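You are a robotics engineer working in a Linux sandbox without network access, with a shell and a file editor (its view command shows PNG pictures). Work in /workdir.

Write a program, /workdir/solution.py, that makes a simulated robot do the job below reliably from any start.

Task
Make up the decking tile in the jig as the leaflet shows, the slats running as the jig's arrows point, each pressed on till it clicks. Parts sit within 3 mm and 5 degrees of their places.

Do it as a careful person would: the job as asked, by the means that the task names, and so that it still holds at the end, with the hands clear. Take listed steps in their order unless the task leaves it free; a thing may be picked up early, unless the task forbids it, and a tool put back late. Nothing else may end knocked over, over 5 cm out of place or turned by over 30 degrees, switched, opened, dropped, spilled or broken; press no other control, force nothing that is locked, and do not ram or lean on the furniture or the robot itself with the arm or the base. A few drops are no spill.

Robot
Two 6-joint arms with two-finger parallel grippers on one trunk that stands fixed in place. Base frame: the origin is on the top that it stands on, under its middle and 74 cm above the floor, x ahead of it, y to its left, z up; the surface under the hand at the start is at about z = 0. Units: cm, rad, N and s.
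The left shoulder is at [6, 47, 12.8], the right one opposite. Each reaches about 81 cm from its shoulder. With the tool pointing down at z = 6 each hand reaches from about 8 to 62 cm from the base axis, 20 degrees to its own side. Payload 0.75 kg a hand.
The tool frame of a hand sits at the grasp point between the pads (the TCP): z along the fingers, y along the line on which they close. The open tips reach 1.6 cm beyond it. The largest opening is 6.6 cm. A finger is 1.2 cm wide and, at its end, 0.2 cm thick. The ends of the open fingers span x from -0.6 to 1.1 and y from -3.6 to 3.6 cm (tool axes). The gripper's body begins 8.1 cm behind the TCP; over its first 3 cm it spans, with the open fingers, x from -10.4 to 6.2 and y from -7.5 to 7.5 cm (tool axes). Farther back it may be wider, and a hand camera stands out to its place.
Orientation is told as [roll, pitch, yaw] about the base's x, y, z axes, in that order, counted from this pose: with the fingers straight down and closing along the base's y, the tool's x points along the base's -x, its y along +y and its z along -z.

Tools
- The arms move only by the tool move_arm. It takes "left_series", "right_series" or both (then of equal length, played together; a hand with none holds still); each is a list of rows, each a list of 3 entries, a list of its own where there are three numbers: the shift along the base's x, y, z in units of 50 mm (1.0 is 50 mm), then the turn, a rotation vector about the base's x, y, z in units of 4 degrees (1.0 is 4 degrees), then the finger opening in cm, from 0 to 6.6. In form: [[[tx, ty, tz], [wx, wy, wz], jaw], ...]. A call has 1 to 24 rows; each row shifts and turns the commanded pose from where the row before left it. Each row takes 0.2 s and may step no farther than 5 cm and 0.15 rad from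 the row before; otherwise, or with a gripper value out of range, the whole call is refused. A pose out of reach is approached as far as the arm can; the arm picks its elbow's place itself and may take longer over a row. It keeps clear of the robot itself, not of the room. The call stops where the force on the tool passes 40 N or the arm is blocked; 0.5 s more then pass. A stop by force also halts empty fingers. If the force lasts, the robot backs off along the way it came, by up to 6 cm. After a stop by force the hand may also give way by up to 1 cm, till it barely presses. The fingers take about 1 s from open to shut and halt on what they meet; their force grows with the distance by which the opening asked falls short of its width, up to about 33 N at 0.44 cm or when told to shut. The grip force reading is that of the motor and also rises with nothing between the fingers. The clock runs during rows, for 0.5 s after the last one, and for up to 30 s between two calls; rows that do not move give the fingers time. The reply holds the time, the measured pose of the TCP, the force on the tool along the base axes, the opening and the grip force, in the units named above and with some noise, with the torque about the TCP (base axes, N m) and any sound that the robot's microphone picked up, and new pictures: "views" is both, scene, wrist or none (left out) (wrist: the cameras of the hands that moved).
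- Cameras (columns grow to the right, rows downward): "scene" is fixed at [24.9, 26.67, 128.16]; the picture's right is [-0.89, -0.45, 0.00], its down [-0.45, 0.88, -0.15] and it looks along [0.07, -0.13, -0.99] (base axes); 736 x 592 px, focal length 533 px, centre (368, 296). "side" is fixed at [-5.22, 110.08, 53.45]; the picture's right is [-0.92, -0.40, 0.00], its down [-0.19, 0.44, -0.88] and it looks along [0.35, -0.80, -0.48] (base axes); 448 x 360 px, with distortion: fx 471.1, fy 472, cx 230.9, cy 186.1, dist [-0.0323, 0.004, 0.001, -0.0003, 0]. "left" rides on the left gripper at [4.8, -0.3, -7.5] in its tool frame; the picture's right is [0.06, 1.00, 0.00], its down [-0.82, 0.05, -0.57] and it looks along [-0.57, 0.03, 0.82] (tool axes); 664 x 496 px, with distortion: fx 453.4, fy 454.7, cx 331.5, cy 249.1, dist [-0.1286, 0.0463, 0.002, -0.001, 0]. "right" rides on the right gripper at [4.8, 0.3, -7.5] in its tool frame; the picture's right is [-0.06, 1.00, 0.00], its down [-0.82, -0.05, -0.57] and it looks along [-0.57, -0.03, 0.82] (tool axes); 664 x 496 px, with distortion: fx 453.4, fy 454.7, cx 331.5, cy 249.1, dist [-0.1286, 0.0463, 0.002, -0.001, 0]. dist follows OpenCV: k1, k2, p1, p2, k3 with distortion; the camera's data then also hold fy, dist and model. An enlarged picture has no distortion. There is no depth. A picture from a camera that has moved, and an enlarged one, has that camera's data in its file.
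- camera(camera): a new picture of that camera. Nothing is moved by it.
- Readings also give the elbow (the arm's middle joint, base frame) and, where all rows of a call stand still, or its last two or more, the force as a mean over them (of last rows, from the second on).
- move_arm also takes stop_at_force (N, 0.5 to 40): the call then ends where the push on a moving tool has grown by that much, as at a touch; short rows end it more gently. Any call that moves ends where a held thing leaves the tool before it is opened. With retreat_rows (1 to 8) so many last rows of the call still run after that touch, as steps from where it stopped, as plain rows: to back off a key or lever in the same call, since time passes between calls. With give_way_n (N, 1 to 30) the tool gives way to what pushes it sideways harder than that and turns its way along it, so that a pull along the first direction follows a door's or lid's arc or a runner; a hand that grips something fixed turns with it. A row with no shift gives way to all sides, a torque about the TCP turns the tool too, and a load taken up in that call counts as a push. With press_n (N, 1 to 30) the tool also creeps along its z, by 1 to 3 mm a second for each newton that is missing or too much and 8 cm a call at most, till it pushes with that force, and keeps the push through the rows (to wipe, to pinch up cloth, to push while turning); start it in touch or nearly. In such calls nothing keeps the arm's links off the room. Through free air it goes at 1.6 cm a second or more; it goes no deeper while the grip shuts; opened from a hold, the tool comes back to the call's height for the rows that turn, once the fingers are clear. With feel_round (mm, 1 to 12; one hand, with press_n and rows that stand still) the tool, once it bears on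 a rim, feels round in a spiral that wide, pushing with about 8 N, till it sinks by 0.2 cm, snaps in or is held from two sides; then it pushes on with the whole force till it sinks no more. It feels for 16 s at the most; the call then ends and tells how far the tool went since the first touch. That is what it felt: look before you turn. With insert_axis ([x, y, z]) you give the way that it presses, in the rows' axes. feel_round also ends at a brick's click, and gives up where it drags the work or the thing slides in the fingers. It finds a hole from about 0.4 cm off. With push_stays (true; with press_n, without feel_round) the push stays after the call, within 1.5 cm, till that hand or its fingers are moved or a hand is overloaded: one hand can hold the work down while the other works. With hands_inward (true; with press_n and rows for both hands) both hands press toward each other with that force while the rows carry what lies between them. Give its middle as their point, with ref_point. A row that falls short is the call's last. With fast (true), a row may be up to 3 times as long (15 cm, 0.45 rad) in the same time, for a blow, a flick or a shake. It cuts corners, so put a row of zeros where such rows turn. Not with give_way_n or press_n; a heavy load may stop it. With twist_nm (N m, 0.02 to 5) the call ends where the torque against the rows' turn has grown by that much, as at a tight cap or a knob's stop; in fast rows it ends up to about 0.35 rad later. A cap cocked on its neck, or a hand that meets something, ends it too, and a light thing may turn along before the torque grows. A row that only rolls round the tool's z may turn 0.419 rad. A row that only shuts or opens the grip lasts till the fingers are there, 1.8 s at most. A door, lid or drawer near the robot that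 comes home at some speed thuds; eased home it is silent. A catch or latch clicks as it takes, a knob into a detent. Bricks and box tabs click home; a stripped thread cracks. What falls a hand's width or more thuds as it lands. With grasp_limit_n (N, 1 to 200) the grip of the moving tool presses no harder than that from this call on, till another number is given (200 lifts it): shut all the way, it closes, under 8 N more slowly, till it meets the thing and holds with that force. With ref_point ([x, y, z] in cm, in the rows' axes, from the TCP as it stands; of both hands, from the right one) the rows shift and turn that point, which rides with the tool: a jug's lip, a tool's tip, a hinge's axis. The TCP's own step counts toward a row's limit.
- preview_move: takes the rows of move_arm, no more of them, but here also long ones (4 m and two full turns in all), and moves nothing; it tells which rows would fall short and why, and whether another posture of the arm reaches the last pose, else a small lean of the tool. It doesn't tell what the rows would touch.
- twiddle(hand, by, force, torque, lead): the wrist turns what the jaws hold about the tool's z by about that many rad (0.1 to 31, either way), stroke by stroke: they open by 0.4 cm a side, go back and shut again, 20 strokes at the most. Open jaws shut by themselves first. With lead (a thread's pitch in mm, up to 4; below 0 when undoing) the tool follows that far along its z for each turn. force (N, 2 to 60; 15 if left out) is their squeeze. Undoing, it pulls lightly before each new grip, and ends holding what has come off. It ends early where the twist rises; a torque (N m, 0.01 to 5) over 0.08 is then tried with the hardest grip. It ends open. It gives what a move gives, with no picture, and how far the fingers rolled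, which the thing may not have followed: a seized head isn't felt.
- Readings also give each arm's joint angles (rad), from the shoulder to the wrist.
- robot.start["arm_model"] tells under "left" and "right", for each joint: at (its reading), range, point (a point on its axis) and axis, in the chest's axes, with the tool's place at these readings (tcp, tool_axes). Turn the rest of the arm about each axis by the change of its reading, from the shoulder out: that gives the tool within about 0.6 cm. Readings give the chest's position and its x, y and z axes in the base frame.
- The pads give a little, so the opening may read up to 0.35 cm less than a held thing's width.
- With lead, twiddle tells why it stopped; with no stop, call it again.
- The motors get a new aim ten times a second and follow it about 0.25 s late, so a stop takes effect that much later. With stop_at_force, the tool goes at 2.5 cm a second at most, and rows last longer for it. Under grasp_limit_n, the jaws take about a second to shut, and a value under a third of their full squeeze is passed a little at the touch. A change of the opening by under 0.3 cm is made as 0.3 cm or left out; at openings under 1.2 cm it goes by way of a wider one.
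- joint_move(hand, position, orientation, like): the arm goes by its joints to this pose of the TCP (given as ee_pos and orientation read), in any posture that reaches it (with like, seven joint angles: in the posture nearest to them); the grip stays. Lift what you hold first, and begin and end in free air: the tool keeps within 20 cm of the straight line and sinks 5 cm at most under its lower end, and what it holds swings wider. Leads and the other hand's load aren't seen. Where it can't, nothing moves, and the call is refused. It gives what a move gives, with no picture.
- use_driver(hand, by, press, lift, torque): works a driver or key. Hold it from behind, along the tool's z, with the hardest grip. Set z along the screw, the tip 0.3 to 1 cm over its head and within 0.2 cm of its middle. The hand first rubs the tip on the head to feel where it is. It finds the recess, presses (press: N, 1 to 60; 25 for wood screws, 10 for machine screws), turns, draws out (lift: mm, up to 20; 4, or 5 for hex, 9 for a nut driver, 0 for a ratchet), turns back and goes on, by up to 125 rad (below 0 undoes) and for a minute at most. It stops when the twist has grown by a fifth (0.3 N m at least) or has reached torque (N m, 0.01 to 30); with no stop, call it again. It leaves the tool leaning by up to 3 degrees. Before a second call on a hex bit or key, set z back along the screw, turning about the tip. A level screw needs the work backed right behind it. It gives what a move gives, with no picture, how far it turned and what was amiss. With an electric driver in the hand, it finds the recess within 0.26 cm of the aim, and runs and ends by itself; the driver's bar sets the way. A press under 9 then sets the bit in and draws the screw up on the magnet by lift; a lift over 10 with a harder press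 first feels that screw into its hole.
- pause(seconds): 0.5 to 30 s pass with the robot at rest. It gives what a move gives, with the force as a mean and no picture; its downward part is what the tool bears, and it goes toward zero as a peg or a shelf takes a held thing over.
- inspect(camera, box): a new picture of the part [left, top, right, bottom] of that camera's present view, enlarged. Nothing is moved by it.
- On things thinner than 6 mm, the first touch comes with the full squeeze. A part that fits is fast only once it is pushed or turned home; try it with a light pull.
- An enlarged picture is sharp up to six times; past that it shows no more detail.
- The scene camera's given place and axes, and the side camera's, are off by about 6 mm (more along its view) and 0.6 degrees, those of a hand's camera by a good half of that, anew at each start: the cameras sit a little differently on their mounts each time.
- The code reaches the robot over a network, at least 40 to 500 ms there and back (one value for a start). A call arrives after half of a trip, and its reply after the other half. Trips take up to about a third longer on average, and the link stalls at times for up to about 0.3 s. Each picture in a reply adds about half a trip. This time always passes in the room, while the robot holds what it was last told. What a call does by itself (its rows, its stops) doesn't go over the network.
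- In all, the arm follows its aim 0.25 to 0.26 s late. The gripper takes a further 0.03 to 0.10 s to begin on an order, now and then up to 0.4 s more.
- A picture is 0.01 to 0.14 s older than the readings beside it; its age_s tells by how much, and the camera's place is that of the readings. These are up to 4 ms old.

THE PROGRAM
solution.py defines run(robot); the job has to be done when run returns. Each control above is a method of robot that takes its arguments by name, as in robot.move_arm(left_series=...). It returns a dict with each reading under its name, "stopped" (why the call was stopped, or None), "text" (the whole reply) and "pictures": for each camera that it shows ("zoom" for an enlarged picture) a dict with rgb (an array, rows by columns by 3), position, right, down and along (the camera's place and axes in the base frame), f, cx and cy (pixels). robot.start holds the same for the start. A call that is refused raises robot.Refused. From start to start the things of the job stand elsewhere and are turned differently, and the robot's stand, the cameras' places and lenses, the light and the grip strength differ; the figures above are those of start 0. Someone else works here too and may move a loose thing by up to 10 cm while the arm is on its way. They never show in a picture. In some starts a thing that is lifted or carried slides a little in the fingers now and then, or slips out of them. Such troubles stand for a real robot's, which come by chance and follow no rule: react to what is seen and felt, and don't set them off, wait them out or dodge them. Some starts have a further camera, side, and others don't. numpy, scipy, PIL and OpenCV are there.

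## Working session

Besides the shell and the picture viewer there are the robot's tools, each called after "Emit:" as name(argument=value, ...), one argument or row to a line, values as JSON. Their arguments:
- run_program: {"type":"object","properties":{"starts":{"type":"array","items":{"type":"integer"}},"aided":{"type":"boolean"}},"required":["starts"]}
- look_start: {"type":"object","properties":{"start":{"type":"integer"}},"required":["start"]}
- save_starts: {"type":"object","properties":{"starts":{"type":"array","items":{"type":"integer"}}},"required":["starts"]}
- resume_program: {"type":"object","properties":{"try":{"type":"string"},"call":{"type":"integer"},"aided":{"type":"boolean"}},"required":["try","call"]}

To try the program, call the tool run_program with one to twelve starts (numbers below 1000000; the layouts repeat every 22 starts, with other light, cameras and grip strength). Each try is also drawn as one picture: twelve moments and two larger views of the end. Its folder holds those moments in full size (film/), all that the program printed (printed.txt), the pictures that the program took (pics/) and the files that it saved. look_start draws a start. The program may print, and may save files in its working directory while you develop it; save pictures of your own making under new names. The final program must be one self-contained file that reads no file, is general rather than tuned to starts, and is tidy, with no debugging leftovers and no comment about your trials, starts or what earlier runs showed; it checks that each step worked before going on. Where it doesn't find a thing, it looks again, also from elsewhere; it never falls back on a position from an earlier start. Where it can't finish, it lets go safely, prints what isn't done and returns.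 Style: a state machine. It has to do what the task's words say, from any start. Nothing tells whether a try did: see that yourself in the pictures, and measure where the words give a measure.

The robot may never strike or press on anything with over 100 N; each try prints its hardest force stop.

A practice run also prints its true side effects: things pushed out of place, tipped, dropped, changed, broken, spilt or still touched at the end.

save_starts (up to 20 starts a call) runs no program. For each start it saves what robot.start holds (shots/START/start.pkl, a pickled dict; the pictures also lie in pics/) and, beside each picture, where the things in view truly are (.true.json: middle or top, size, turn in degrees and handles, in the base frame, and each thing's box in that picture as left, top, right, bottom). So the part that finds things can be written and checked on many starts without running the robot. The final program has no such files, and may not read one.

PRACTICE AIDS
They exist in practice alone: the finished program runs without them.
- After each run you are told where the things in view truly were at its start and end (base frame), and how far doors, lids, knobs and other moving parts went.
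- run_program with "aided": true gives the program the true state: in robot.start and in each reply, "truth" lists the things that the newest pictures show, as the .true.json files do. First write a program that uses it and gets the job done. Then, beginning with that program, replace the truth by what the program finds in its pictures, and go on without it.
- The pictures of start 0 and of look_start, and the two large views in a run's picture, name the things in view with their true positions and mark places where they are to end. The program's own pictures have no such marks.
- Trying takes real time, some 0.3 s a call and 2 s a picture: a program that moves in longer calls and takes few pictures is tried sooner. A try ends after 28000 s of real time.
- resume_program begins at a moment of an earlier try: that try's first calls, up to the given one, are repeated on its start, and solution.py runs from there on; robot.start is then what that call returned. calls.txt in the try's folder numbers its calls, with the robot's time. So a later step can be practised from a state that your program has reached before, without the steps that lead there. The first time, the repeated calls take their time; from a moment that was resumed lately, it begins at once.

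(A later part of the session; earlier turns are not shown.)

```bash
cd /workdir && cat src/50_arm.py src/60_planner.py
```

```text
# ---------------------------------------------------------------- the arms

STILL = np.zeros(3), np.zeros(3)  # a row that neither shifts nor turns
WAIST_RANGE = -1.335, 1.125  # how far the trunk lets an arm turn inward and outward


class Chain:
    """Kinematics of one arm: waist, shoulder, elbow, forearm roll, wrist pitch, wrist roll."""

    def __init__(self, model, chest):
        points = np.array(model['point'])
        upper = points[3] - points[1]
        self.shoulder = np.array(chest) + points[1]
        self.upper = np.linalg.norm(upper)
        self.fore = np.linalg.norm(points[5] - points[3])
        self.hand = np.linalg.norm(model['tcp'] - points[5])
        forward = np.cross(model['axis'][1], (0, 0, 1))
        self.crook = np.arctan2(upper @ forward, upper[2]) - model['at'][1]
        self.low, self.high = np.array(model['range'])[[0, 1, 3, 4, 5, 6]].T
        self.low[4] = 0.12  # a wrist that gets straight flips over
        self.low[0], self.high[0] = sorted(np.sign(self.shoulder[1]) * np.array(WAIST_RANGE))

    def links(self, q):
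        """The places of the elbow and the wrist, and the tool's axes."""
        waist = rot_z(q[0])
        elbow = self.shoulder + self.upper * (waist @ rot_y(q[1] + self.crook))[:, 2]
        forearm = waist @ rot_y(q[1] + q[2])
        return elbow, elbow + self.fore * forearm[:, 2], forearm @ rot_z(q[3]) @ rot_y(q[4]) @ rot_z(q[5])

    def forward(self, q):
        _, wrist, axes = self.links(q)
        return frame(axes, wrist + self.hand * axes[:, 2])

    def wrist(self, T):
        """The wrist's place from the shoulder, for one pose of the tool or many."""
        return T[..., :3, 3] - self.hand * T[..., :3, 2] - self.shoulder

    def joints(self, T):
        x, y, z = np.moveaxis(self.wrist(T), -1, 0)
        a, b = self.upper, self.fore
        d = np.clip(np.sqrt(x * x + y * y + z * z), 1, a + b - 1e-6)
        waist, dip = np.arctan2(y, x), np.arctan2(np.hypot(x, y), z)
        upper = dip - np.arccos((a * a + d * d - b * b) / (2 * a * d)) - self.crook
        fore = dip + np.arccos((b * b + d * d - a * a) / (2 * b * d))
        c, s, cf, sf = np.cos(waist), np.sin(waist), np.cos(fore), np.sin(fore)
        forearm = np.stack([c * cf, s * cf, -sf, -s, c, 0 * c, c * sf, s * sf, cf], -1)
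        M = forearm.reshape(*d.shape, 3, 3) @ T[..., :3, :3]
        return np.stack([waist, upper, fore - upper, np.arctan2(M[..., 1, 2], M[..., 0, 2]),
                         np.arccos(np.clip(M[..., 2, 2], -1, 1)), np.arctan2(M[..., 2, 1], -M[..., 2, 0])], -1)

    def margins(self, T):
        """What is left of the reach (cm), of the joints' ranges (rad) and between forearm and mast (cm)."""
        wrist, q = self.wrist(T), self.joints(T)
        flat = wrist[..., :2]
        along = np.clip(flat @ -self.shoulder[:2] / np.square(flat).sum(-1), 0, 1)
        return (self.upper + self.fore - np.linalg.norm(wrist, axis=-1),
                (np.minimum(q - self.low, self.high - q) * (4, 1, 1, 1, 1, 1)).min(-1),
                np.linalg.norm(self.shoulder[:2] + along[..., None] * flat, axis=-1) - 8)

    def load(self, q):
        """In proportion to the weight that shoulder, elbow and wrist bear, about 1 when stretched."""
        elbow, wrist, axes = self.links(q)
        out = np.array([np.cos(q[0]), np.sin(q[0]), 0])
        a, b, c = (elbow - self.shoulder) @ out, (wrist - elbow) @ out, 9 * axes[:, 2] @ out
        return np.array([0, (2.2 * a + 1.5 * b + 0.9 * c) / 100, (1.5 * b + 0.9 * c) / 50, 0, c / 10, 0])


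class Arm:
    """One arm with its camera. Its state is what the readings miss: joint offsets, the joints'
    bending under load, a passing error of the tool's pose, and the camera's seat."""

    OFFSET, BEND, SLACK, MOUNT = slice(0, 6), slice(6, 12), slice(12, 18), slice(18, 24)
    SLACK_COV = spread(0.06, 0.06, 0.003, 0.003)
    JERK = np.array([1.5, 2.0, 2.5, 1.5, 1.7, 1.5]) * 1e-3  # scatter of a joint that breaks loose

    def __init__(self, robot, side, belief):
        self.robot, self.side, self.belief = robot, side, belief
        self.chain = Chain(robot.start['arm_model'][side], robot.start['chest position'])
        self.read(robot.start)
        self.seat = inverse(self.chain.forward(self.q)) @ View(robot.start['pictures'][side]).given_pose
        self.state = np.zeros(24)
        doubt = np.r_[0.012, 0.012, 0.018, 0.04, 0.04, 0.04, 0, 0.008, 0.01, 0, 0.012, 0,
                      np.sqrt(np.diag(self.SLACK_COV)), [0.3] * 3, [0.006] * 3]
        self.index = belief.enrol(self, np.diag(doubt ** 2))
        self.restart()
        self.aim = self.aim_for(self.q)
        self.jaw = FULL_OPEN
        self.looked_from = self.q
        self.clicked = False  # set by the sound of a click

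    def correct(self, step):
        self.state = self.state + step

    def read(self, reply):
        roll, pitch, yaw = reply[self.side + '_orientation']
        pose = frame(rot_z(yaw) @ rot_y(pitch) @ rot_x(roll) @ DOWN, reply[self.side + '_ee_pos'])
        self.q = self.chain.joints(pose)
        self.opening = reply[self.side + '_grip_width']
        self.reply = reply

    def error(self, q):
        return self.state[self.OFFSET] + self.state[self.BEND] * self.chain.load(q)

    def tool(self, q=None):
        """The tool's true pose at these readings."""
        q = self.q if q is None else q
        return nudge(self.chain.forward(q + self.error(q)), self.state[self.SLACK])

    def camera(self):
        return self.tool() @ nudge(self.seat, self.state[self.MOUNT])

    def joints(self, T):
        """The readings at which the tool is truly at T."""
        q = self.chain.joints(T @ inverse(nudge(np.eye(4), self.state[self.SLACK])))
        return q - self.error(q)

    def send(self, rows, **options):
        """Play rows of (shift, turn); those beyond one call's length go first, without the options."""
        series = [[list(shift / 5), list(np.degrees(turn) / 4), self.jaw] for shift, turn in rows]
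        short = False
        while series and not short:
            count = (len(series) - 1) % 24 + 1
            batch, series = series[:count], series[count:]
            self.read(self.robot.move_arm(**{self.side + '_series': batch}, **({} if series else options)))
            self.clicked |= any(line.startswith('heard') and 'snap' in line for line in self.reply['text'].splitlines())
            short = bool(self.reply['stopped']) or 'out of reach' in self.reply['text']
        if short:
            self.restart()
        return not short

    def restart(self):
        """The robot has changed the commanded pose itself: count on from where the arm is."""
        self.lead, self.goal, self.aim = np.zeros(6), self.q, self.q

    def aim_for(self, q):
        """The command that brings the joints to q: it makes up for their sag and their friction."""
        load = self.chain.load(q)[1]
        sag = np.array([0, 2 + 20 * load, 8, 0, 2, 0])
        friction = np.array([2, 1.5 + 15 * load, 7, 3, 4, 2.5])
        return q + (friction * self.lead - sag) * 1e-3

    def follow(self, path, rest=0, touching=False, **options):
        """Go through these readings, one per row.

        A move that ends in free air also tells how far the joints trail their aim.
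        """
        rows = []
        for q in path:
            self.lead = np.where(np.abs(q - self.goal) > 2e-4, np.sign(q - self.goal), self.lead)
            aim = self.aim_for(q)
            A, B = self.chain.forward(self.aim), self.chain.forward(aim)
            shift, turn = B[:3, 3] - A[:3, 3], rotation_vector(B[:3, :3] @ A[:3, :3].T)
            parts = int(max(np.linalg.norm(shift) / 4.9, np.linalg.norm(turn) / 0.148)) + 1
            rows += [(shift / parts, turn / parts)] * parts
            self.aim, self.goal = aim, q
        done = self.send(rows + [STILL] * rest, **options)
        if done and not touching:
            self.aim, self.goal = self.aim_for(self.q), self.q
        if self.jaw and 'left the tool' in (self.reply['stopped'] or ''):  # as it should: it was let go
            reached = np.linalg.norm(np.array(path) - self.q, axis=1).argmin()
            return self.follow(path[reached:], rest, touching, **options)
        return done

    def rows_between(self, a, b, step):
        """Readings from a to b, straight in joint space, at most step apart."""
        poses = [self.chain.forward(a + (b - a) * t) for t in np.linspace(0, 1, 5)]
        moves = np.array([difference(A, B) for A, B in zip(poses, poses[1:])])
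        count = 4 * max(np.linalg.norm(moves[:, :3], axis=1).max() / step,
                        np.linalg.norm(moves[:, 3:], axis=1).max() / 0.125)
        return [a + (b - a) * t for t in np.linspace(0, 1, int(count) + 2)[1:]]

    def travel(self, stations, step=3.5, **options):
        path, before = [], self.q
        for q in stations:
            path += self.rows_between(before, q, step)
            before = q
        return self.follow(path, **options)

    def line(self, T, step=1.0, **options):
        """Take the tool straight to T."""
        start = self.tool()
        move = difference(start, T)
        count = int(max(np.linalg.norm(move[:3]) / step, np.linalg.norm(move[3:]) / 0.1)) + 1
        return self.follow([self.joints(nudge(start, move * k / count)) for k in range(1, count + 1)],
                           **options)

    def settle(self, T, part, tolerance, tries=6):
        """Bring a frame that rides on the tool (part) to T, within the six tolerances.

        Joints stick and then jump, so each correction uses only those that promise a gain.
        """
        for attempt in range(tries + 1):
            miss = difference(T, self.tool() @ part) / tolerance
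            if np.abs(miss).max() < 1 or attempt == tries:
                break
            rates = np.array([difference(T, self.tool(self.q + 1e-4 * axis) @ part) / tolerance - miss
                              for axis in np.eye(6)]).T / 1e-4
            options = []
            for used in itertools.product((False, True), repeat=6):
                if any(used):
                    A = rates * used
                    step = -np.linalg.solve(A.T @ A + 100 * np.eye(6), A.T @ miss)
                    cost = np.square(miss + A @ step).sum() + np.square(A * self.JERK).sum()
                    options.append((cost, step))
            if not self.follow([self.q + min(options, key=lambda option: option[0])[1]]):
                break
        return np.abs(miss).max()

    def grip(self, opening, **options):
        self.jaw = float(np.clip(opening, 0, FULL_OPEN))
        return self.send([STILL], **options)

    def push_down(self, force, rows, **options):
        """Go down till the tool bears with this force, then ease off."""
        self.send([STILL] * rows, press_n=force, insert_axis=[0, 0, -1], **options)
        self.restart()

    def view(self):
        """The picture that came with the last move, or else a new one."""
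        if self.side not in self.reply['pictures']:
            self.grip(self.jaw, views='wrist')
        view = View(self.reply['pictures'].pop(self.side))
        view.masks = move_solids(inverse(self.camera()) @ self.tool(), finger_solids(self.opening))
        keep = np.exp(-np.linalg.norm((self.q - self.looked_from) * (2, 2, 2, 1, 1, 0.5)) - 0.02)
        self.state[self.SLACK] *= keep
        self.belief.fade(self.index[self.SLACK], keep)
        self.belief.loosen(self.index[self.SLACK], (1 - keep ** 2) * self.SLACK_COV)
        self.looked_from = self.q
        return view


# ---------------------------------------------------------------- planning

class Terrain:
    """Height maps of what stands on the table: exact, with a tight margin, and with a wide one.

    Tall things get the wide margin in both.
    """

    CELL, CORNER, SIZE = 0.25, np.array([-30.0, -95.0]), np.array([500, 760])

    def __init__(self, shoulders, low, tall, margin):
        self.exact, high = self.draw(low), self.draw(tall)
        posts = [((0, 0), 3, 4.8), ((0, 0), 99, 2.6)]  # the mast, then the arms' bases
        for shoulder in shoulders:
            posts += [(shoulder[:2], 1.5, 10), (shoulder[:2], 18, 6.5)]
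        for centre, height, radius in posts:
            cv2.circle(high, self.cell(np.array(centre))[::-1].tolist(), int(radius / self.CELL), height, -1)
        high = self.widen(high, margin)
        self.tight = np.maximum(self.widen(self.exact, self.CELL), high)
        self.wide = np.maximum(self.widen(self.exact, margin), high)

    def cell(self, points):
        return np.clip(((points[..., :2] - self.CORNER) / self.CELL + 0.5).astype(int), 0, self.SIZE - 1)

    def widen(self, heights, margin):
        size = 2 * round(margin / self.CELL) + 1
        return cv2.dilate(heights, cv2.getStructuringElement(cv2.MORPH_ELLIPSE, (size, size)))

    def draw(self, bodies):
        heights = np.zeros(self.SIZE, 'f4')
        for body in bodies:
            outline, solids = apply(body.pose, body.shape.points), body.solids().astype('f4')
            (i0, j0), (i1, j1) = self.cell(outline.min(0) - 2), self.cell(outline.max(0) + 2)
            xy = (np.mgrid[i0:i1, j0:j1].transpose(1, 2, 0) * self.CELL + self.CORNER).astype('f4')
            for planes in solids:
                slope = np.where(np.abs(planes[:, 2]) < 1e-6, 1e-6, planes[:, 2])
                z = (planes[:, 3] - xy @ planes[:, :2].T) / slope
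                top, bottom = z[..., slope > 0].min(-1), z[..., slope < 0].max(-1)
                heights[i0:i1, j0:j1] = np.maximum(heights[i0:i1, j0:j1], np.where(top > bottom, top, 0))
        return heights

    def height(self, layer, points):
        cells = self.cell(points)
        return layer[cells[..., 0], cells[..., 1]]

    def gap(self, layer, poses, hull):
        """For each pose, the least height of the hull's points over the layer."""
        points = apply_each(poses, hull)
        return (points[..., 2] - self.height(layer, points)).min(-1)

    def strain(self, arm, tools, lift, opening=None):
        """The cost of each pose of the tool, with room to lift it; infinite where it can't be had.

        The fingers are minded if their opening is given.
        """
        reach, play, mast = np.minimum(arm.chain.margins(tools), arm.chain.margins(raised(tools, lift)))
        cost = penalty(reach - 0.7, 4.5) + 0.5 * penalty(play - 0.1, 0.25) + 0.5 * penalty(mast, 3)
        free = np.isfinite(cost)
        poses = tools[free]
        crowding = (0.5 * penalty(self.gap(self.tight, poses, BODY_HULL) - 0.3, 1.5)
                    + 0.3 * (self.gap(self.wide, poses, BODY_HULL) < 0))
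        if opening is not None:
            crowding += np.where(self.gap(self.tight, poses, finger_hull(opening - 0.6)) < -0.05, np.inf, 0)
            crowding += 0.6 * (self.gap(self.tight, poses, finger_hull(opening + 0.3)) < -0.05)
        cost[free] += crowding
        return cost

    def route(self, arm, target, hull):
        """Readings that take the tool to the target, low over what is in the way; None if there is no way."""
        chain = arm.chain

        def describe(T):
            x, y, _ = chain.wrist(T)
            waist, yaw = np.arctan2(y, x), heading(T @ frame(DOWN))
            tilt = rotation_vector(rot_z(-yaw) @ T[:3, :3] @ DOWN)
            return np.r_[waist, np.hypot(x, y), apply(T, TIP)[2], wrap(yaw - waist), tilt]

        def compose(waist, radius, height, yaw, *tilt):
            R = rot_z(waist + yaw) @ rotation(tilt) @ DOWN
            x, y, _ = chain.shoulder + radius * rot_z(waist)[:, 0] + chain.hand * R[:, 2]
            return frame(R, (x, y, height - R[2] @ TIP))

        start, end = describe(arm.tool()), describe(target)
        change = np.abs(end - start)
        length = np.hypot(change[0] * max(start[1], end[1]), change[1]) + 12 * change[3:].sum()
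        t = np.linspace(0, 1, int(length / 3) + 3)
        distance = np.abs(t - t[:, None]) * max(length, 3)
        ceiling = np.maximum(self.wide, MAT_THICK + PIN_HEIGHT)  # a part may have been moved anywhere
        best, least = None, np.inf
        for (early, late), tuck, arch in itertools.product(((0, 1), (0, 0.5), (0.5, 1)), (0, 4, 10, 20), (0, 8)):
            turn = np.clip((t - early) / (late - early), 0, 1)
            way = start + (end - start) * np.c_[t, t, t, turn, turn, turn, turn]
            way[:, 1:3] += np.sin(np.pi * t)[:, None] * (-tuck, arch)
            poses = np.array([compose(*station) for station in way])
            need = np.maximum(1.2 - self.gap(ceiling, poses, hull), 0)
            need[[0, -1]] = np.maximum(-self.gap(self.tight, poses[[0, -1]], hull), 0).clip(0, 2)
            lift = (need - 0.7 * distance).max(1)
            poses[:, 2, 3] += lift
            reach, play, mast = np.array(chain.margins(poses))[:, 1:-1].min(1)
            cost = (0.02 * tuck + 0.1 * arch + 0.05 * (late - early < 1) + 0.1 * lift.max()
                    + penalty(reach - 0.4, 1.5) + penalty(play - 0.04, 0.2) + penalty(mast, 2))
            if cost < least:
                best, least = poses, cost
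        return None if best is None else [arm.joints(T) for T in (*best, target)]

    def viewpoints(self, arm, point, distances):
        """The poses of the tool from which its camera looks at the point, the easiest first."""
        tools = []
        for yaw, pitch, distance in itertools.product(np.arange(16) * np.pi / 8, (-0.35, 0, 0.3), distances):
            camera = hand_pose((0, 0, 0), yaw, pitch) @ arm.seat
            tools.append(shifted(camera, point - distance * camera[:3, 2] - camera[:3, 3]) @ inverse(arm.seat))
        tools = np.array(tools)
        cost = self.strain(arm, tools, 2) + penalty(self.gap(self.wide, tools, finger_hull(FULL_OPEN)) - 4, 2)
        order = np.argsort(cost)
        return list(tools[order[cost[order] < 1]])


class Planner:
    """How parts of one kind get to their places, if need be by way of free spots on the table."""

    LIFT = 2.6

    def __init__(self, terrain, arms, kind, goals, surcharges):
        """surcharges: for each goal and arm, an extra cost from earlier failures."""
        self.terrain, self.arms, self.kind = terrain, arms, kind
        self.goals, self.surcharges = np.array(goals), np.array(surcharges)
        yaws = np.arange(0, 2 * np.pi / kind.shape.symmetry - 0.01, np.pi / 8)
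        spots = np.tile(np.array([level(0, 0, 0, yaw) for yaw in yaws]), (24, 37, 1, 1, 1))
        spots[..., :2, 3] = np.mgrid[5:65:2.5, -45:46:2.5].transpose(1, 2, 0)[:, :, None]
        spots = spots.reshape(-1, 4, 4)
        self.spots = spots[terrain.gap(terrain.wide, spots, kind.underside) > -0.1]
        at_spots = np.array([self.on_table(arm, self.spots, kind.grips).min(1) + kind.awkward for arm in arms])
        at_goals = np.array([self.in_jig(arm, kind.grips).min(1) + 3 * kind.awkward for arm in arms])
        self.holding = at_goals.min(1)  # for each arm and grip, the cost of getting a held part home
        for _ in range(2):
            self.from_spots = 1 + (at_spots + self.holding[:, None]).min((0, 2))
            self.holding = np.minimum(self.holding, (1.5 * at_spots + self.from_spots[:, None]).min(1, initial=np.inf))

    def tools(self, poses, grips):
        """The tool's poses, by pose of the part, turn of its symmetry, and grip."""
        return poses[:, None, None] @ self.kind.turns[:, None] @ grips

    def on_table(self, arm, poses, grips, fingers=True):
        return self.terrain.strain(arm, self.tools(poses, grips), self.LIFT, self.kind.opening if fingers else None)

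    def in_jig(self, arm, grips):
        cost = self.terrain.strain(arm, self.tools(self.goals, grips), self.kind.hover)
        return 2 * cost + self.surcharges[:, self.arms.index(arm), None, None]

    def pick(self, pose, surcharge=0.0, fingers=True):
        """The best way to take up a part at this pose: (cost, arm, turn, number of the grip)."""
        cost = np.array([self.on_table(arm, pose[None], self.kind.grips, fingers)[0] for arm in self.arms])
        cost = cost + self.kind.awkward + (self.holding + surcharge)[:, None]
        side, turn, grip = np.unravel_index(cost.argmin(), cost.shape)
        return cost.min(), self.arms[side], self.kind.turns[turn], grip

    def deliver(self, arm, grip, origin, awkward):
        """Where a part that is held so goes next, the best first: (number of the goal or None, pose)."""
        in_jig = self.in_jig(arm, grip[None])[..., 0] + 3 * awkward
        on_table = 1.5 * (self.on_table(arm, self.spots, grip[None])[..., 0] + awkward)
        poses = np.concatenate([self.goals, self.spots])[:, None] @ self.kind.turns
        cost = np.concatenate([in_jig, on_table + np.minimum(self.from_spots, 50)[:, None]])
        cost += 0.002 * np.linalg.norm(poses[..., :2, 3] - origin[:2, 3], axis=-1) - 0.03 * poses[..., :2, 0] @ origin[:2, 0]
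        best = np.unravel_index(np.argsort(cost, None)[:12], cost.shape)
        return [(i if i < len(self.goals) else None, poses[i, j]) for i, j in zip(*best) if np.isfinite(cost[i, j])]
```

```bash
cd /workdir && cat src/70_world.py
```

```text
# ---------------------------------------------------------------- what is known of the table

TABLE = (-8, 88, -78, 78)
FIXED = np.zeros((6, 6))
FLAT = spread(0.5, 0.02, 0.002, 0.05)  # doubt about a part that lies on the table
PERCHED = spread(0.7, 0.8, 0.12, 0.07)  # and about one that lies on something else


class Part(Body):
    """Its status is 'lost', 'loose', 'held', 'seated' (in the jig) or 'clicked' (one with its mat)."""

    def __init__(self, belief, kind):
        super().__init__(belief, kind.shape, np.eye(4), FIXED)
        self.kind, self.status, self.perched = kind, 'lost', False
        self.surcharge = np.zeros((2, len(kind.grips)))  # for each arm and grip, from failures

    def lies(self, pose, perched):
        self.status, self.perched = 'loose', perched
        self.put(pose, FIXED)

    def lose(self):
        self.status = 'lost'
        self.put(self.pose, FIXED)

    def coincides(self, pose, distance):
        turn = wrap(heading(pose) - heading(self.pose), 2 * np.pi / self.kind.shape.symmetry)
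        return apart(pose, self.pose) < distance and abs(turn) < 0.2


class Place:
    """Where a part belongs, on the jig or on a mat."""

    def __init__(self, kind, base, offset):
        self.kind, self.base, self.offset = kind, base, offset
        self.surcharge = np.zeros(2)  # for each arm, from failures

    @property
    def pose(self):
        return self.base.pose @ self.offset


class World:
    def __init__(self, robot):
        self.robot, self.belief = robot, Belief()
        self.arms = [Arm(robot, side, self.belief) for side in ('left', 'right')]
        self.camera = FixedCamera(self.belief, None, View(robot.start['pictures']['scene']).given_pose, FIXED)
        self.jig = Body(self.belief, jig_shape(), np.eye(4), FIXED)
        self.leaflet = Body(self.belief, leaflet_shape(), np.eye(4), FIXED)
        self.fixtures = []  # the jig and the leaflet, once they are found
        self.parts = [Part(self.belief, kind) for kind in KINDS for _ in range(kind.count)]
        self.places = []  # those still to be filled

    def having(self, *status):
        return [part for part in self.parts if part.status in status]

    def standing(self):
        return self.fixtures + self.having('loose', 'seated')

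    def terrain(self, margin=1.5, without=()):
        low = [body for body in self.standing() if body is not self.leaflet and body not in without]
        tall = [body for body in self.fixtures if body is self.leaflet]
        return Terrain([arm.chain.shoulder for arm in self.arms], low, tall, margin)

    def scene(self):
        return View(self.robot.camera(camera='scene')['pictures']['scene'])

    def fit(self, view, eye, bodies, least=0.6, seek=True):
        """Fit the bodies to the view. Returns how well they were found, or 0 with nothing changed."""
        saved = self.belief.save()
        others = [body for body in self.standing() + self.having('held')
                  if body not in bodies and (apart(body.pose, bodies[0].pose) < 30 or body is self.leaflet)]
        share = fit(view, eye, bodies, others, seek)
        if share >= least:
            return share
        self.belief.restore(saved)
        return 0.0

    def refit(self, view, eye, body, pose, doubt, least=0.6, seek=True):
        """Fit one body afresh from this guess, and hold it fixed there."""
        body.put(pose, doubt)
        share = self.fit(view, eye, [body], least, seek)
        body.put(body.pose, FIXED)
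        return share

    def find_fixture(self, view, eye, body, height, area, yaws=None):
        """Find the jig or the leaflet."""
        before = body.pose
        for _, pose in view.outlines(eye.camera(), body.shape, area, height, 0.6, yaws)[:3]:
            if self.refit(view, eye, body, pose, FLAT, 0.5):
                self.fixtures += [] if body in self.fixtures else [body]
                return True
        body.put(before, FIXED)
        return False

    def find_leaflet(self, view):
        if self.leaflet not in self.fixtures or not self.refit(view, self.camera, self.leaflet, self.leaflet.pose, FLAT, 0.5):
            self.find_fixture(view, self.camera, self.leaflet, 0, (30, 85, -45, 45), np.radians(np.arange(-40, 41, 2.5)))

    def read_arrows(self, view, eye):
        """For each quarter of the jig the heading of its arrow, or None if one of them isn't clear."""
        brightness, arrows = np.log(view.rgb.mean(2) + 6), {}
        along, across = np.r_[-2.4:-0.8:0.2, 1:2.5:0.2], np.arange(-0.3, 0.31, 0.1)
        for i, j in CORNERS:
            lines = []
            for yaw in (0, np.pi / 2):
                camera = inverse(self.jig.pose @ level(i * ARROW_CENTRE, j * ARROW_CENTRE, 0, yaw)) @ eye.camera()
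                lines.append(view.ground(brightness, camera, along, across, 0).min(1).mean())
            if not abs(lines[0] - lines[1]) > 0.15:
                return None
            arrows[i, j] = np.argmin(lines) * np.pi / 2
        return arrows

    def lay_out(self, arrows):
        self.jig.shape = jig_shape(arrows)
        self.places = [Place(JOINER, self.jig, level(0, 0, -POCKET_DEPTH))]
        self.places += [Place(MAT, self.jig, level(i * MAT_CENTRE, j * MAT_CENTRE, 0, yaw))
                        for (i, j), yaw in arrows.items()]

    def fill(self, place, part):
        self.places.remove(place)
        if place.base is self.jig:
            part.status = 'seated'
            part.put(place.pose, spread(0.06, 0.005, 0.001, 0.006))
        else:
            part.status = 'clicked'
            part.put(place.pose, FIXED)
            place.base.shape = place.base.shape.joined(part.shape, place.offset)
        if part.kind is MAT:
            self.places += [Place(DARK if row else PALE, part, level(0, row * SLAT_PITCH, SLAT_SEAT))
                            for row in (-1, 0, 1)]

    def confirm(self, view):
        """Check in the scene picture that the parts on the table are still where they were."""
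        for part in self.having('loose'):
            if not part.perched and not self.refit(view, self.camera, part, part.pose, FLAT / 4, 0.65, False):
                part.lose()

    def discover(self, view, eye, area, cell=0.4):
        """Look in this view for the parts that are lost."""
        camera = eye.camera()
        if self.leaflet in self.fixtures:
            view.masks = np.concatenate([view.masks, move_solids(inverse(camera), self.leaflet.solids())])
        kinds = [kind for kind in KINDS if any(part.kind is kind for part in self.having('lost'))]
        candidates = [(score, kind, pose) for kind in kinds
                      for score, pose in view.outlines(camera, kind.shape, area, 0, cell)[:30] if score > 0.45]
        terrain = self.terrain()
        for _, kind, pose in sorted(candidates, key=lambda candidate: -candidate[0]):
            lost = [part for part in self.having('lost') if part.kind is kind]
            if not lost or any(other.kind is kind and other.coincides(along_sight(camera, pose, other.pose[2, 3]), 3)
                               for other in self.having('loose', 'seated', 'clicked')):
                continue
            part = min(lost, key=lambda part: apart(part.pose, pose))
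            support = terrain.height(terrain.exact, apply(pose, kind.shape.probes[:, 0]))
            perched = np.mean(support > 0.2) > 0.1
            guess = along_sight(camera, pose, np.percentile(support, 70)) if perched else pose
            share, pose = max(((self.refit(view, eye, part, guess @ level(0, 0, 0, turn), FLAT, 0.65), part.pose)
                               for turn in ((0, np.pi / 2) if kind is MAT else (0,))), key=lambda trial: trial[0])
            if share:
                part.lies(pose, perched)


def along_sight(camera, pose, height):
    """The pose, slid along the camera's line of sight to this height."""
    sight = camera[:3, 3] - pose[:3, 3]
    return shifted(pose, sight * (height - pose[2, 3]) / sight[2])
```

```bash
cd /workdir && cat src/80_job.py
```

```text
# ---------------------------------------------------------------- the job

State = enum.Enum('State', 'FIND_JIG CALIBRATE SURVEY SEARCH PLAN APPROACH GRIP CARRY SET_DOWN SEAT CHECK PRESS '
                           'DRAG FINISH DONE')
PICTURE = dict(rest=2, views='wrist')  # ends a move with a picture taken at rest


def backed_off(tool, height):
    """The tool drawn back along its fingers till they are that much higher."""
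    return tool @ frame(origin=(0, 0, height / tool[2, 2]))


class Job:
    """A state machine: each state is a method that does one step, checks it and returns the next state."""

    MOST_MOVES = 80

    def __init__(self, robot):
        self.robot, self.world = robot, World(robot)
        self.moves, self.searches, self.trouble = 0, 0, ''
        self.arm = self.part = self.place = self.planner = None
        self.turn = self.number = self.spot = None

    def step(self, state):
        return getattr(self, state.name.lower())()

    # ---- what the states share

    def move(self, arm, target, margin=1.5, **options):
        """Take the tool to the target over what is in the way."""
        hull = [BODY_HULL, finger_hull(max(arm.jaw, arm.opening))]
        hull += [apply(part.state, part.kind.underside) for part in self.world.having('held') if part.holder is arm]
        stations = self.world.terrain(margin).route(arm, target, np.vstack(hull))
        return stations is not None and arm.travel(stations, **options)

    def park(self):
        """Take both hands to the sides, out of the scene camera's view."""
        for arm in self.world.arms:
            waist = np.sign(arm.chain.shoulder[1]) * np.radians(60)
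            home = hand_pose((*(arm.chain.shoulder + 21 * rot_z(waist)[:, 0])[:2], 22), waist)
            for _ in range(3):
                if apart(arm.tool(), home) < 5 or self.move(arm, home):
                    break
                arm.line(backed_off(arm.tool(), 5))

    def give_up(self, trouble):
        self.trouble = trouble
        return State.FINISH

    def blame_grip(self):
        self.part.surcharge[self.world.arms.index(self.arm), self.number] += 0.8
        self.part.surcharge += 0.2

    def blame_place(self):
        self.place.surcharge[self.world.arms.index(self.arm)] += 0.4

    def holding(self):
        return abs(self.arm.opening - self.part.kind.width + 0.1) < 0.5

    def dropped(self):
        self.part.lose()
        self.arm.line(raised(self.arm.tool(), 2))
        self.searches = 0
        return State.SURVEY

    def look_at_held(self, view):
        """Check how the part sits in the fingers. A small difference is left to the earlier measure."""
        world, part = self.world, self.part
        saved, before = world.belief.save(), part.state
        closing = part.state[:3, :3].T @ (0, 1, 0)
        world.belief.loosen(part.index, np.block([[0.5 * (np.eye(3) - np.outer(closing, closing)), np.zeros((3, 3))],
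                                                  [np.zeros((3, 3)), 0.01 * np.outer(closing, closing)]])
                            + spread(0.03, 0.03, 0.015, 0.015))
        seen = world.fit(view, self.arm, [part], 0.5)
        slide = np.abs(difference(before, part.state))
        if not seen or (slide[:3].max() < 0.2 and slide[3:].max() < 0.03):
            world.belief.restore(saved)
            world.belief.loosen(part.index, spread(0.02, 0.02, 0.004, 0.003))
            world.fit(view, self.arm, [part], 0.5, seek=False)
        return seen

    def look_at_work(self, view):
        world = self.world
        return world.fit(view, self.arm, [world.jig] + world.having('seated'), 0.4)

    def line_up(self, height, slack):
        """Bring the held part exactly over its place. Returns whether it is still held."""
        if self.holding():
            view = self.arm.view()
            self.look_at_held(view)
            self.look_at_work(view)
            self.arm.settle(raised(self.goal(), height), self.part.state,
                            slack * np.array((0.08, 0.08, 0.15, 0.02, 0.015, 0.012)), 4)
        return self.holding()

    def lower(self, height, **options):
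        self.arm.line(raised(self.goal(), height) @ inverse(self.part.state), step=0.7, touching=True, **options)

    def ease_in(self):
        """Put the held mat down on the jig's floor; if it catches on something, feel for the way in."""
        def down():
            return self.part.pose[2, 3] - self.goal()[2, 3] < 0.5

        self.lower(0.9)
        self.arm.push_down(4, 5)
        if not down():
            self.arm.push_down(8, 3, feel_round=4)
        self.arm.follow([self.arm.q], touching=True)
        return down()

    def goal(self):
        return self.spot if self.place is None else self.place.pose @ self.turn

    def let_go(self, opening, height):
        """Open the fingers and draw them back; the part is taken to lie where it was held."""
        pose = self.part.pose
        self.arm.grip(opening)
        self.part.lies(pose, False)
        self.arm.line(backed_off(self.arm.tool(), height), **PICTURE)

    # ---- the states

    def find_jig(self):
        world = self.world
        for _ in range(3):
            self.park()
            view = world.scene()
            world.find_leaflet(view)
            if world.find_fixture(view, world.camera, world.jig, JIG_FLOOR, TABLE):
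                arrows = world.read_arrows(view, world.camera)
                if arrows:
                    world.lay_out(arrows)
                    return State.CALIBRATE
        return self.give_up('the jig and its arrows were not found')

    def calibrate(self):
        """Look at the jig from several sides, to learn where the hands and the cameras truly are."""
        world = self.world
        world.jig.put(world.jig.pose, spread(1.4, 0.04, 0.002, 0.015))
        fingers = Body(world.belief, None, np.eye(4), FIXED)
        for arm in world.arms:
            tools = world.terrain(3.5).viewpoints(arm, world.jig.pose[:3, 3], (22, 30))
            taken, good, fingers_seen = [], 0, False
            while tools and good < 5 and len(taken) < 9:
                joints = arm.chain.joints(np.array(tools)) * (2, 2, 2, 1, 1, 0.5)
                novelty = [min((np.linalg.norm(q - other) for other in taken), default=0) for q in joints]
                taken.append(joints[np.argmax(novelty)])
                if not self.move(arm, tools.pop(np.argmax(novelty)), 3.5, **PICTURE):
                    continue
                view = arm.view()
                if not fingers_seen:
                    masks, view.masks = view.masks, view.masks[:0]
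                    fingers.shape, fingers.holder = finger_shape(arm.opening), arm
                    fingers_seen = world.fit(view, arm, [fingers], 0.6)
                    view.masks = masks
                good += world.fit(view, arm, [world.jig], 0.6) > 0
            self.park()
            if good < 2:
                return self.give_up(f'the {arm.side} hand camera does not make out the jig')
        world.jig.put(world.jig.pose, FIXED)
        world.camera.put(world.camera.pose, spread(0.6, 1.0, 0.011, 0.011))
        world.fit(world.scene(), world.camera, [world.jig], 0.5)
        world.camera.put(world.camera.pose, FIXED)
        return State.SURVEY

    def survey(self):
        world = self.world
        if not world.places:
            return State.FINISH
        self.park()
        view = world.scene()
        world.find_leaflet(view)
        world.confirm(view)
        if world.having('lost'):
            world.discover(view, world.camera, TABLE)
        return State.SEARCH if world.having('lost') and not self.searches else State.PLAN

    def search(self):
        """Look for lost parts with the hands' cameras, first where they were last."""
        world = self.world
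        self.searches += 1
        points = [np.array([x, y, 0.0]) for x in (8, 35, 60) for y in (-56, -28, 0, 28, 56)]
        points.sort(key=lambda point: np.linalg.norm(point - world.having('lost')[0].pose[:3, 3]))
        for point in [world.having('lost')[0].pose[:3, 3]] + points:
            arm = min(world.arms, key=lambda arm: np.linalg.norm(arm.chain.shoulder - point))
            if arm is not self.arm:
                self.park()
            self.arm, arm.jaw = arm, FULL_OPEN
            tools = world.terrain().viewpoints(arm, point, (34, 40))
            if tools and self.move(arm, tools[0], **PICTURE):
                x, y, _ = point
                world.discover(arm.view(), arm, (x - 20, x + 20, y - 20, y + 20), 0.25)
            if not world.having('lost'):
                break
        self.park()
        return State.PLAN

    def plan(self):
        world = self.world
        self.moves += 1
        if self.moves > self.MOST_MOVES:
            return self.give_up('too many attempts failed')
        kind = min((place.kind for place in world.places), key=KINDS.index)
        self.places = [place for place in world.places if place.kind is kind]
        self.planner = Planner(world.terrain(), world.arms, kind, [place.pose for place in self.places],
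                               [place.surcharge for place in self.places])
        options = []
        for part in world.having('loose'):
            if part.kind is kind:
                cost, *how = self.planner.pick(part.pose, part.surcharge, not part.perched)
                options.append((cost - 10 * part.perched, part, *how))
        if not options:
            return State.SEARCH if self.searches < 2 else self.give_up(f'a {kind.name} was not found')
        cost, self.part, arm, self.turn, self.number = min(options, key=lambda option: option[0])
        if not np.isfinite(cost):
            return State.DRAG
        if arm is not self.arm:
            self.park()
        self.arm = arm
        return State.APPROACH

    def approach(self):
        """Bring the open hand over the part and look at it."""
        arm, part = self.arm, self.part
        expected = part.pose
        tool = expected @ self.turn @ part.kind.grips[self.number]
        arm.jaw = part.kind.opening
        if not self.move(arm, backed_off(tool, (4.5 if part.perched else 2.8) / -tool[2, 2]), **PICTURE):
            self.blame_grip()
            return State.SURVEY
        part.put(expected, PERCHED if part.perched else FLAT)
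        seen = self.world.fit(arm.view(), arm, [part], 0.6)
        if not seen or any(other.coincides(part.pose, 1.5) and abs(other.pose[2, 3] - part.pose[2, 3]) < 0.9
                           for other in self.world.having('seated', 'clicked') if other.kind is part.kind):
            self.blame_grip()
            part.lose()
            self.searches = 0
            return State.SURVEY
        return State.GRIP

    def grip(self):
        arm, part, kind = self.arm, self.part, self.part.kind
        tool = part.pose @ self.turn @ kind.grips[self.number]
        arm.line(backed_off(tool, 2.2))
        down = arm.line(backed_off(tool, 0.15), step=0.7, touching=True)
        if down and arm.tool()[2, 3] - tool[2, 3] < 0.75:
            arm.settle(tool, np.eye(4), (0.3, 0.15, 0.07, 0.025, 0.025, 0.03), 3)
            arm.grip(0, grasp_limit_n=kind.squeeze, views='wrist')
        if not down or arm.jaw or not self.holding():
            self.blame_grip()
            self.let_go(kind.opening, 3)
            part.lose()
            return State.SURVEY
        self.world.belief.loosen(part.index, spread(0.1, 0.02, 0.005, 0.03))
        self.world.fit(arm.view(), arm, [part], 0.5)
        part.status = 'held'
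        part.put(inverse(arm.tool()) @ part.pose, spread(0.06, 0.04, 0.015, 0.008), arm)
        arm.line(raised(arm.tool(), Planner.LIFT), step=1.4)
        return State.CARRY

    def carry(self):
        arm, part = self.arm, self.part
        grip = inverse(part.state)
        for number, pose in self.planner.deliver(arm, grip, part.pose, part.kind.awkward[self.number]):
            if not self.holding():
                return self.dropped()
            if self.move(arm, raised(pose, part.kind.hover) @ grip, **PICTURE) and self.holding():
                self.place, self.spot = None if number is None else self.places[number], pose
                if number is None:
                    return State.SET_DOWN
                self.turn = inverse(self.planner.goals[number]) @ pose
                return State.SEAT
        self.blame_grip()
        self.place, self.spot = None, level(*part.pose[:2, 3], 0, heading(part.pose))
        return State.SET_DOWN

    def set_down(self):
        arm, part = self.arm, self.part
        self.look_at_held(arm.view())
        arm.line(raised(self.spot, 0.1) @ inverse(part.state), step=0.7, touching=True, rest=1)
        if not self.holding():
            return self.dropped()
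        arm.grip(part.kind.opening)
        part.lies(level(*part.pose[:2, 3], 0, heading(part.pose)), False)
        arm.line(backed_off(arm.tool(), 3))
        return State.SURVEY

    def seat(self):
        """Line the part up over its place by the hand's camera, lower it and let go."""
        arm, part, kind = self.arm, self.part, self.part.kind
        for body in self.world.having('seated'):
            self.world.belief.loosen(body.index, spread(0.02, 0, 0, 0.002))
        arm.clicked = False
        if not self.line_up(kind.hover, 2.5):
            return self.dropped()
        for _ in range(3):
            self.lower(kind.ready, **PICTURE)
            if not self.line_up(kind.ready, 1):
                return self.dropped()
            if kind is not MAT or self.ease_in():
                break
        self.let_go(kind.release, 3.2)
        return State.CHECK

    def check(self):
        """See whether the part lies in its place; if not, it is taken up again."""
        arm, part, world = self.arm, self.part, self.world
        view = arm.view()
        self.look_at_work(view)
        goal = self.goal()
        if not world.refit(view, arm, part, raised(goal, 0.15), spread(0.25, 0.35, 0.05, 0.035), 0.5):
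            self.blame_place()
            part.lose()
            self.searches = 0
            return State.SURVEY
        miss = apply(inverse(goal) @ part.pose, part.kind.underside) - part.kind.underside
        if np.abs(miss[:, :2]).max() > 0.4 or miss[:, 2].max() > 0.55:
            self.blame_place()
            part.perched = True
            return State.PLAN
        if self.place.base is not world.jig:
            return State.PRESS
        world.fill(self.place, part)
        return State.SURVEY

    def press(self):
        """Press on the middle of the slat, with the fingertips, till it clicks."""
        arm, world = self.arm, self.world
        top = apply(self.place.pose, (0, 0, SLAT[2] + 0.9))
        angles = list(itertools.product(np.arange(16) * np.pi / 8, np.radians((20, 10, 0, -10, -20, -30, -40))))
        tools = np.array([hand_pose(top + (0, 0, TIP_HALF * abs(np.sin(pitch))), yaw, pitch) for yaw, pitch in angles])
        cost = (world.terrain().strain(arm, tools, 4) + 2 * np.square(angles)[:, 1]
                + 0.05 * np.abs(arm.chain.joints(tools) - arm.q).sum(1))
        tool = tools[cost.argmin()]
        arm.jaw = 1.5
        for force in (26, 30, 30):
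            if arm.clicked or not self.move(arm, raised(tool, 1)):
                break
            arm.line(raised(tool, -0.5), touching=True)
            arm.push_down(force, 8)
            arm.line(raised(tool, 3), step=1.3)
        if not arm.clicked:
            self.blame_place()
            self.part.perched = True
            return State.PLAN
        world.fill(self.place, self.part)
        return State.SURVEY

    def drag(self):
        return self.give_up(f'a {self.part.kind.name} is out of reach')

    def finish(self):
        self.park()
        missing = collections.Counter(part.kind.name for part in self.world.having('lost', 'loose', 'held'))
        if missing:
            print(f'Not done, since {self.trouble}. Still to be fitted:',
                  ', '.join(f'{count} x {name}' for name, count in missing.items()))
        else:
            print('The tile is made up, and every slat has clicked.')
        return State.DONE


def run(robot):
    job, state = Job(robot), State.FIND_JIG
    while state is not State.DONE:
        state = job.step(state)
```

```bash
cd /workdir && cat dev/hooks.py dev/lib.py dev/ov.py; cat solution.py; ls tmp | head -80
```

```text
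"""development wrapper: logs to log.txt, overlays ovNNN.jpg, checkpoints ckCALL.pkl (before SURVEY/PLAN)"""
import lib, traceback
from lib import *
LOG=open('log.txt','w'); N={'ov':0,'call':0}
def log(*a): print(*a,file=LOG,flush=True)
class Rec:
    def __init__(s,robot,n=0): s._r=robot; s.n=n; s.start=robot.start; s.Refused=robot.Refused; s.last={}
    def __getattr__(s,name):
        f=getattr(s._r,name)
        def call(**k):
            t=time.time(); r=f(**k); s.n+=1; s.last=r; N['call']+=time.time()-t
            odd=[l for l in r.get('text','').splitlines() if l.startswith('heard') or 'reach' in l or 'went since' in l]
            if odd or r.get('stopped'): log('    #%d'%s.n,(r.get('stopped') or '').replace('; the commanded pose is now the measured one',''),*odd)
            return r
        return call
def name(w,b): return b.kind.name.split()[0]+str(w.parts.index(b)) if b in w.parts else 'jig' if b is w.jig else 'leaf' if b is w.leaflet else 'fing'
_fit=lib.fit
def fit_(view,eye,bodies,others,seek):
    w=N['job'].world; T0=inverse(eye.camera())@bodies[0].pose
    r=_fit(view,eye,bodies,others,seek); d=mm(difference(T0,inverse(eye.camera())@bodies[0].pose))
    if eye is not w.camera or r<.65:
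        N['ov']+=1; cv2.imwrite('ov%03d.jpg'%N['ov'],overlay(view,eye,bodies,others)[...,::-1])
        log('    ov%d #%d'%(N['ov'],w.robot.n),'scene' if eye is w.camera else '',name(w,bodies[0]),'' if seek else 'tight','%.2f'%r,fmt(d))
    return r
lib.fit=fit_
_settle=Arm.settle
def settle(s,T,part,tol,*a):
    n=s.robot.n; m=_settle(s,T,part,tol,*a); log('    settle %.1f in %d'%(m,s.robot.n-n),fmt(mm(difference(T,s.tool()@part)))); return m
Arm.settle=settle
_grip=Arm.grip
def grip(s,o,**k):
    j=N['job']
    if j.part is not None and j.part.status=='held' and o>0: log('    release at',fmt(mm(difference(j.goal(),j.part.pose))),'F',s.reply[s.side+'_wrist_force'],'held',s.opening)
    r=_grip(s,o,**k); log('    grip',o,'->',s.opening); return r
Arm.grip=grip
_push=Arm.push_down
def push(s,*a,**k):
    j=N['job']; r=_push(s,*a,**k)
    if j.part.status=='held': log('    felt to',fmt(mm(difference(j.goal(),j.part.pose))),s.clicked)
    else: log('    pressed',a[0],fmt(10*apply(inverse(j.place.pose)@s.tool(),TIP)),s.reply[s.side+'_wrist_force'],s.clicked)
    return r
Arm.push_down=push
def pitch(G): return round(np.degrees(np.arccos(-G[2,2])))*(1 if G[2,0]>0 else -1)
def run(robot,resume=None,stop=None,first=None,odd=2):
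    R=Rec(robot); t0=time.time()
    if resume: job,state,R.n=load_state(R,resume); state=State[first or state]
    else: job,state=Job(R),State.FIND_JIG
    N['job']=job; w=job.world
    while state is not State.DONE:
        if state in (State.SURVEY,State.PLAN):
            for a in w.arms: a.reply={**a.reply,'pictures':{}}
            save_state(R,(job,state.name,R.n),'ck%d%s.pkl'%(R.n,state.name[0]))
            if (stop and stop(job,state)) or odd<=0: break
        log(state.name,'#%d t=%d call=%d sim=%d'%(R.n,time.time()-t0,N['call'],max(a.reply['time_s'] for a in w.arms)))
        before=state
        try: state=job.step(state)
        except Exception: log(traceback.format_exc()); raise
        if before is State.CALIBRATE: log('  jig',show(w.jig.pose),*['\n  '+a.side+fmt(a.state[:12]*1e3)+fmt(mm(a.state[18:])) for a in w.arms])
        if before is State.SURVEY and w.having('lost'): log('  LOST',[name(w,p) for p in w.having('lost')])
        if before is State.PLAN and state is State.APPROACH:
            G=job.part.kind.grips[job.number]; log('  ==',name(w,job.part),fmt(show(job.part.pose)),job.arm.side,'pitch',pitch(G),'off',fmt(apply(G,TIP)),'PERCHED' if job.part.perched else '')
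        if before is State.GRIP and state is State.CARRY: log('    in hand',fmt(mm(difference(inverse(job.part.kind.grips[job.number]),job.part.state@job.turn))))
        if before is State.CARRY and state is not State.SURVEY: log('    to',fmt(show(job.goal())))
        if before is State.CHECK: log('    lies',fmt(mm(difference(job.goal(),job.part.pose))))
        if (before.name,state.name) in {('APPROACH','SURVEY'),('GRIP','SURVEY'),('CARRY','SURVEY'),('SEAT','SURVEY'),('CHECK','PLAN'),('PRESS','PLAN')} or state.name in ('SEARCH','DRAG') or (before.name in('CHECK','SET_DOWN') and job.part.status=='lost'):
            log('  !!',before.name,'->',state.name); print('!!',before.name,state.name,R.n); odd-=1
    print('moves',job.moves,'calls',R.n,'real',int(time.time()-t0))
import glob,sys,pickle,time,os
for _f in sorted(glob.glob('/workdir/src/*.py')): exec(compile(open(_f).read(),_f,'exec'))
np.set_printoptions(precision=2,suppress=True,linewidth=200)
def overlay(view,eye,bodies,others=(),g=.65):
    im=(255*(view.rgb/255.)**g).astype('u1'); e=Edges(view,eye,list(bodies),list(others))
    if len(e.pixels):
        pl,st=view.steps_across(e.pixels,e.normals,8); _,m=nearest_steps(pl,st,np.zeros(len(pl)),1.2)
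        for u,k in zip(e.pixels,m): cv2.circle(im,(int(u[0]*8),int(u[1]*8)),8,(0,255,0) if k>.25 else (255,0,255),-1,cv2.LINE_AA,3)
    return im
def montage(ims,nc,sc,name='/workdir/tmp/a.png'):
    ims=[cv2.resize(i,(int(664*sc),int(496*sc)),interpolation=cv2.INTER_AREA) for i in ims]
    while len(ims)%nc: ims.append(ims[0]*0)
    cv2.imwrite(name,np.vstack([np.hstack(ims[k:k+nc]) for k in range(0,len(ims),nc)])[...,::-1])
ARROWS={(1,1):0,(-1,-1):0,(1,-1):np.pi/2,(-1,1):np.pi/2}
def mm(d): return np.round(np.r_[d[:3]*10,np.degrees(d[3:])],1)
def show(T): return np.round(np.r_[T[:3,3],np.degrees([heading(T),lean(T)])],2)
def fmt(a): return '['+' '.join('%g'%x for x in np.round(a,1)+0.)+']'
def save_state(robot,obj,name):
    class P(pickle.Pickler):
        def persistent_id(s,o):
            if o is robot: return 'robot'
            if isinstance(o,Kind): return o.name
            if isinstance(o,Planner): return 'planner'
    with open(name,'wb') as f: P(f).dump(obj)
def load_state(robot,name):
    class U(pickle.Unpickler):
        def persistent_load(s,i): return {'robot':robot,'planner':None,**{k.name:k for k in KINDS}}[i]
    return U(open(name,'rb')).load()
import sys,glob,cv2,numpy as np
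import os; os.system("rm -f /workdir/tmp/a.png")
run=glob.glob('/workdir/runs/%s*'%sys.argv[1])[0]; ks=sys.argv[2].split(','); nc=int(sys.argv[3]) if len(sys.argv)>3 else 3; sc=float(sys.argv[4]) if len(sys.argv)>4 else .7
ims=[]
for k in ks:
    f=glob.glob('%s/ov%03d.*'%(run,int(k)))[0] if k.isdigit() else glob.glob('%s/pics/%03d_*png'%(run,int(k[1:])))[0]
    im=cv2.imread(f)
    if not k.isdigit(): im=(255*(im/255.)**.65).astype('u1')
    im=cv2.resize(im,(int(664*sc),int(496*sc)),interpolation=cv2.INTER_AREA); cv2.putText(im,k,(5,20),0,.6,(0,255,255),2); ims.append(im)
while len(ims)%nc: ims.append(ims[0]*0)
cv2.imwrite('/workdir/tmp/a.png',np.vstack([np.hstack(ims[k:k+nc]) for k in range(0,len(ims),nc)]))
import sys; sys.path.insert(0,'/workdir/dev')
import hooks
def run(robot): hooks.run(robot, stop=lambda j,s: j.moves>=30)
D.pkl
a.png
an1.py
an2.py
b.png
base.py
cal.py
cal2.py
col.py
d2.py
det.py
fing.py
lag.py
leaf.py
m0.png
m12.png
m16.png
m4.png
m8.png
mont.py
p1.txt
p2.txt
plan.py
show.py
side.py
stats.py
sub.py
t1.py
top.png
true0.pkl
```

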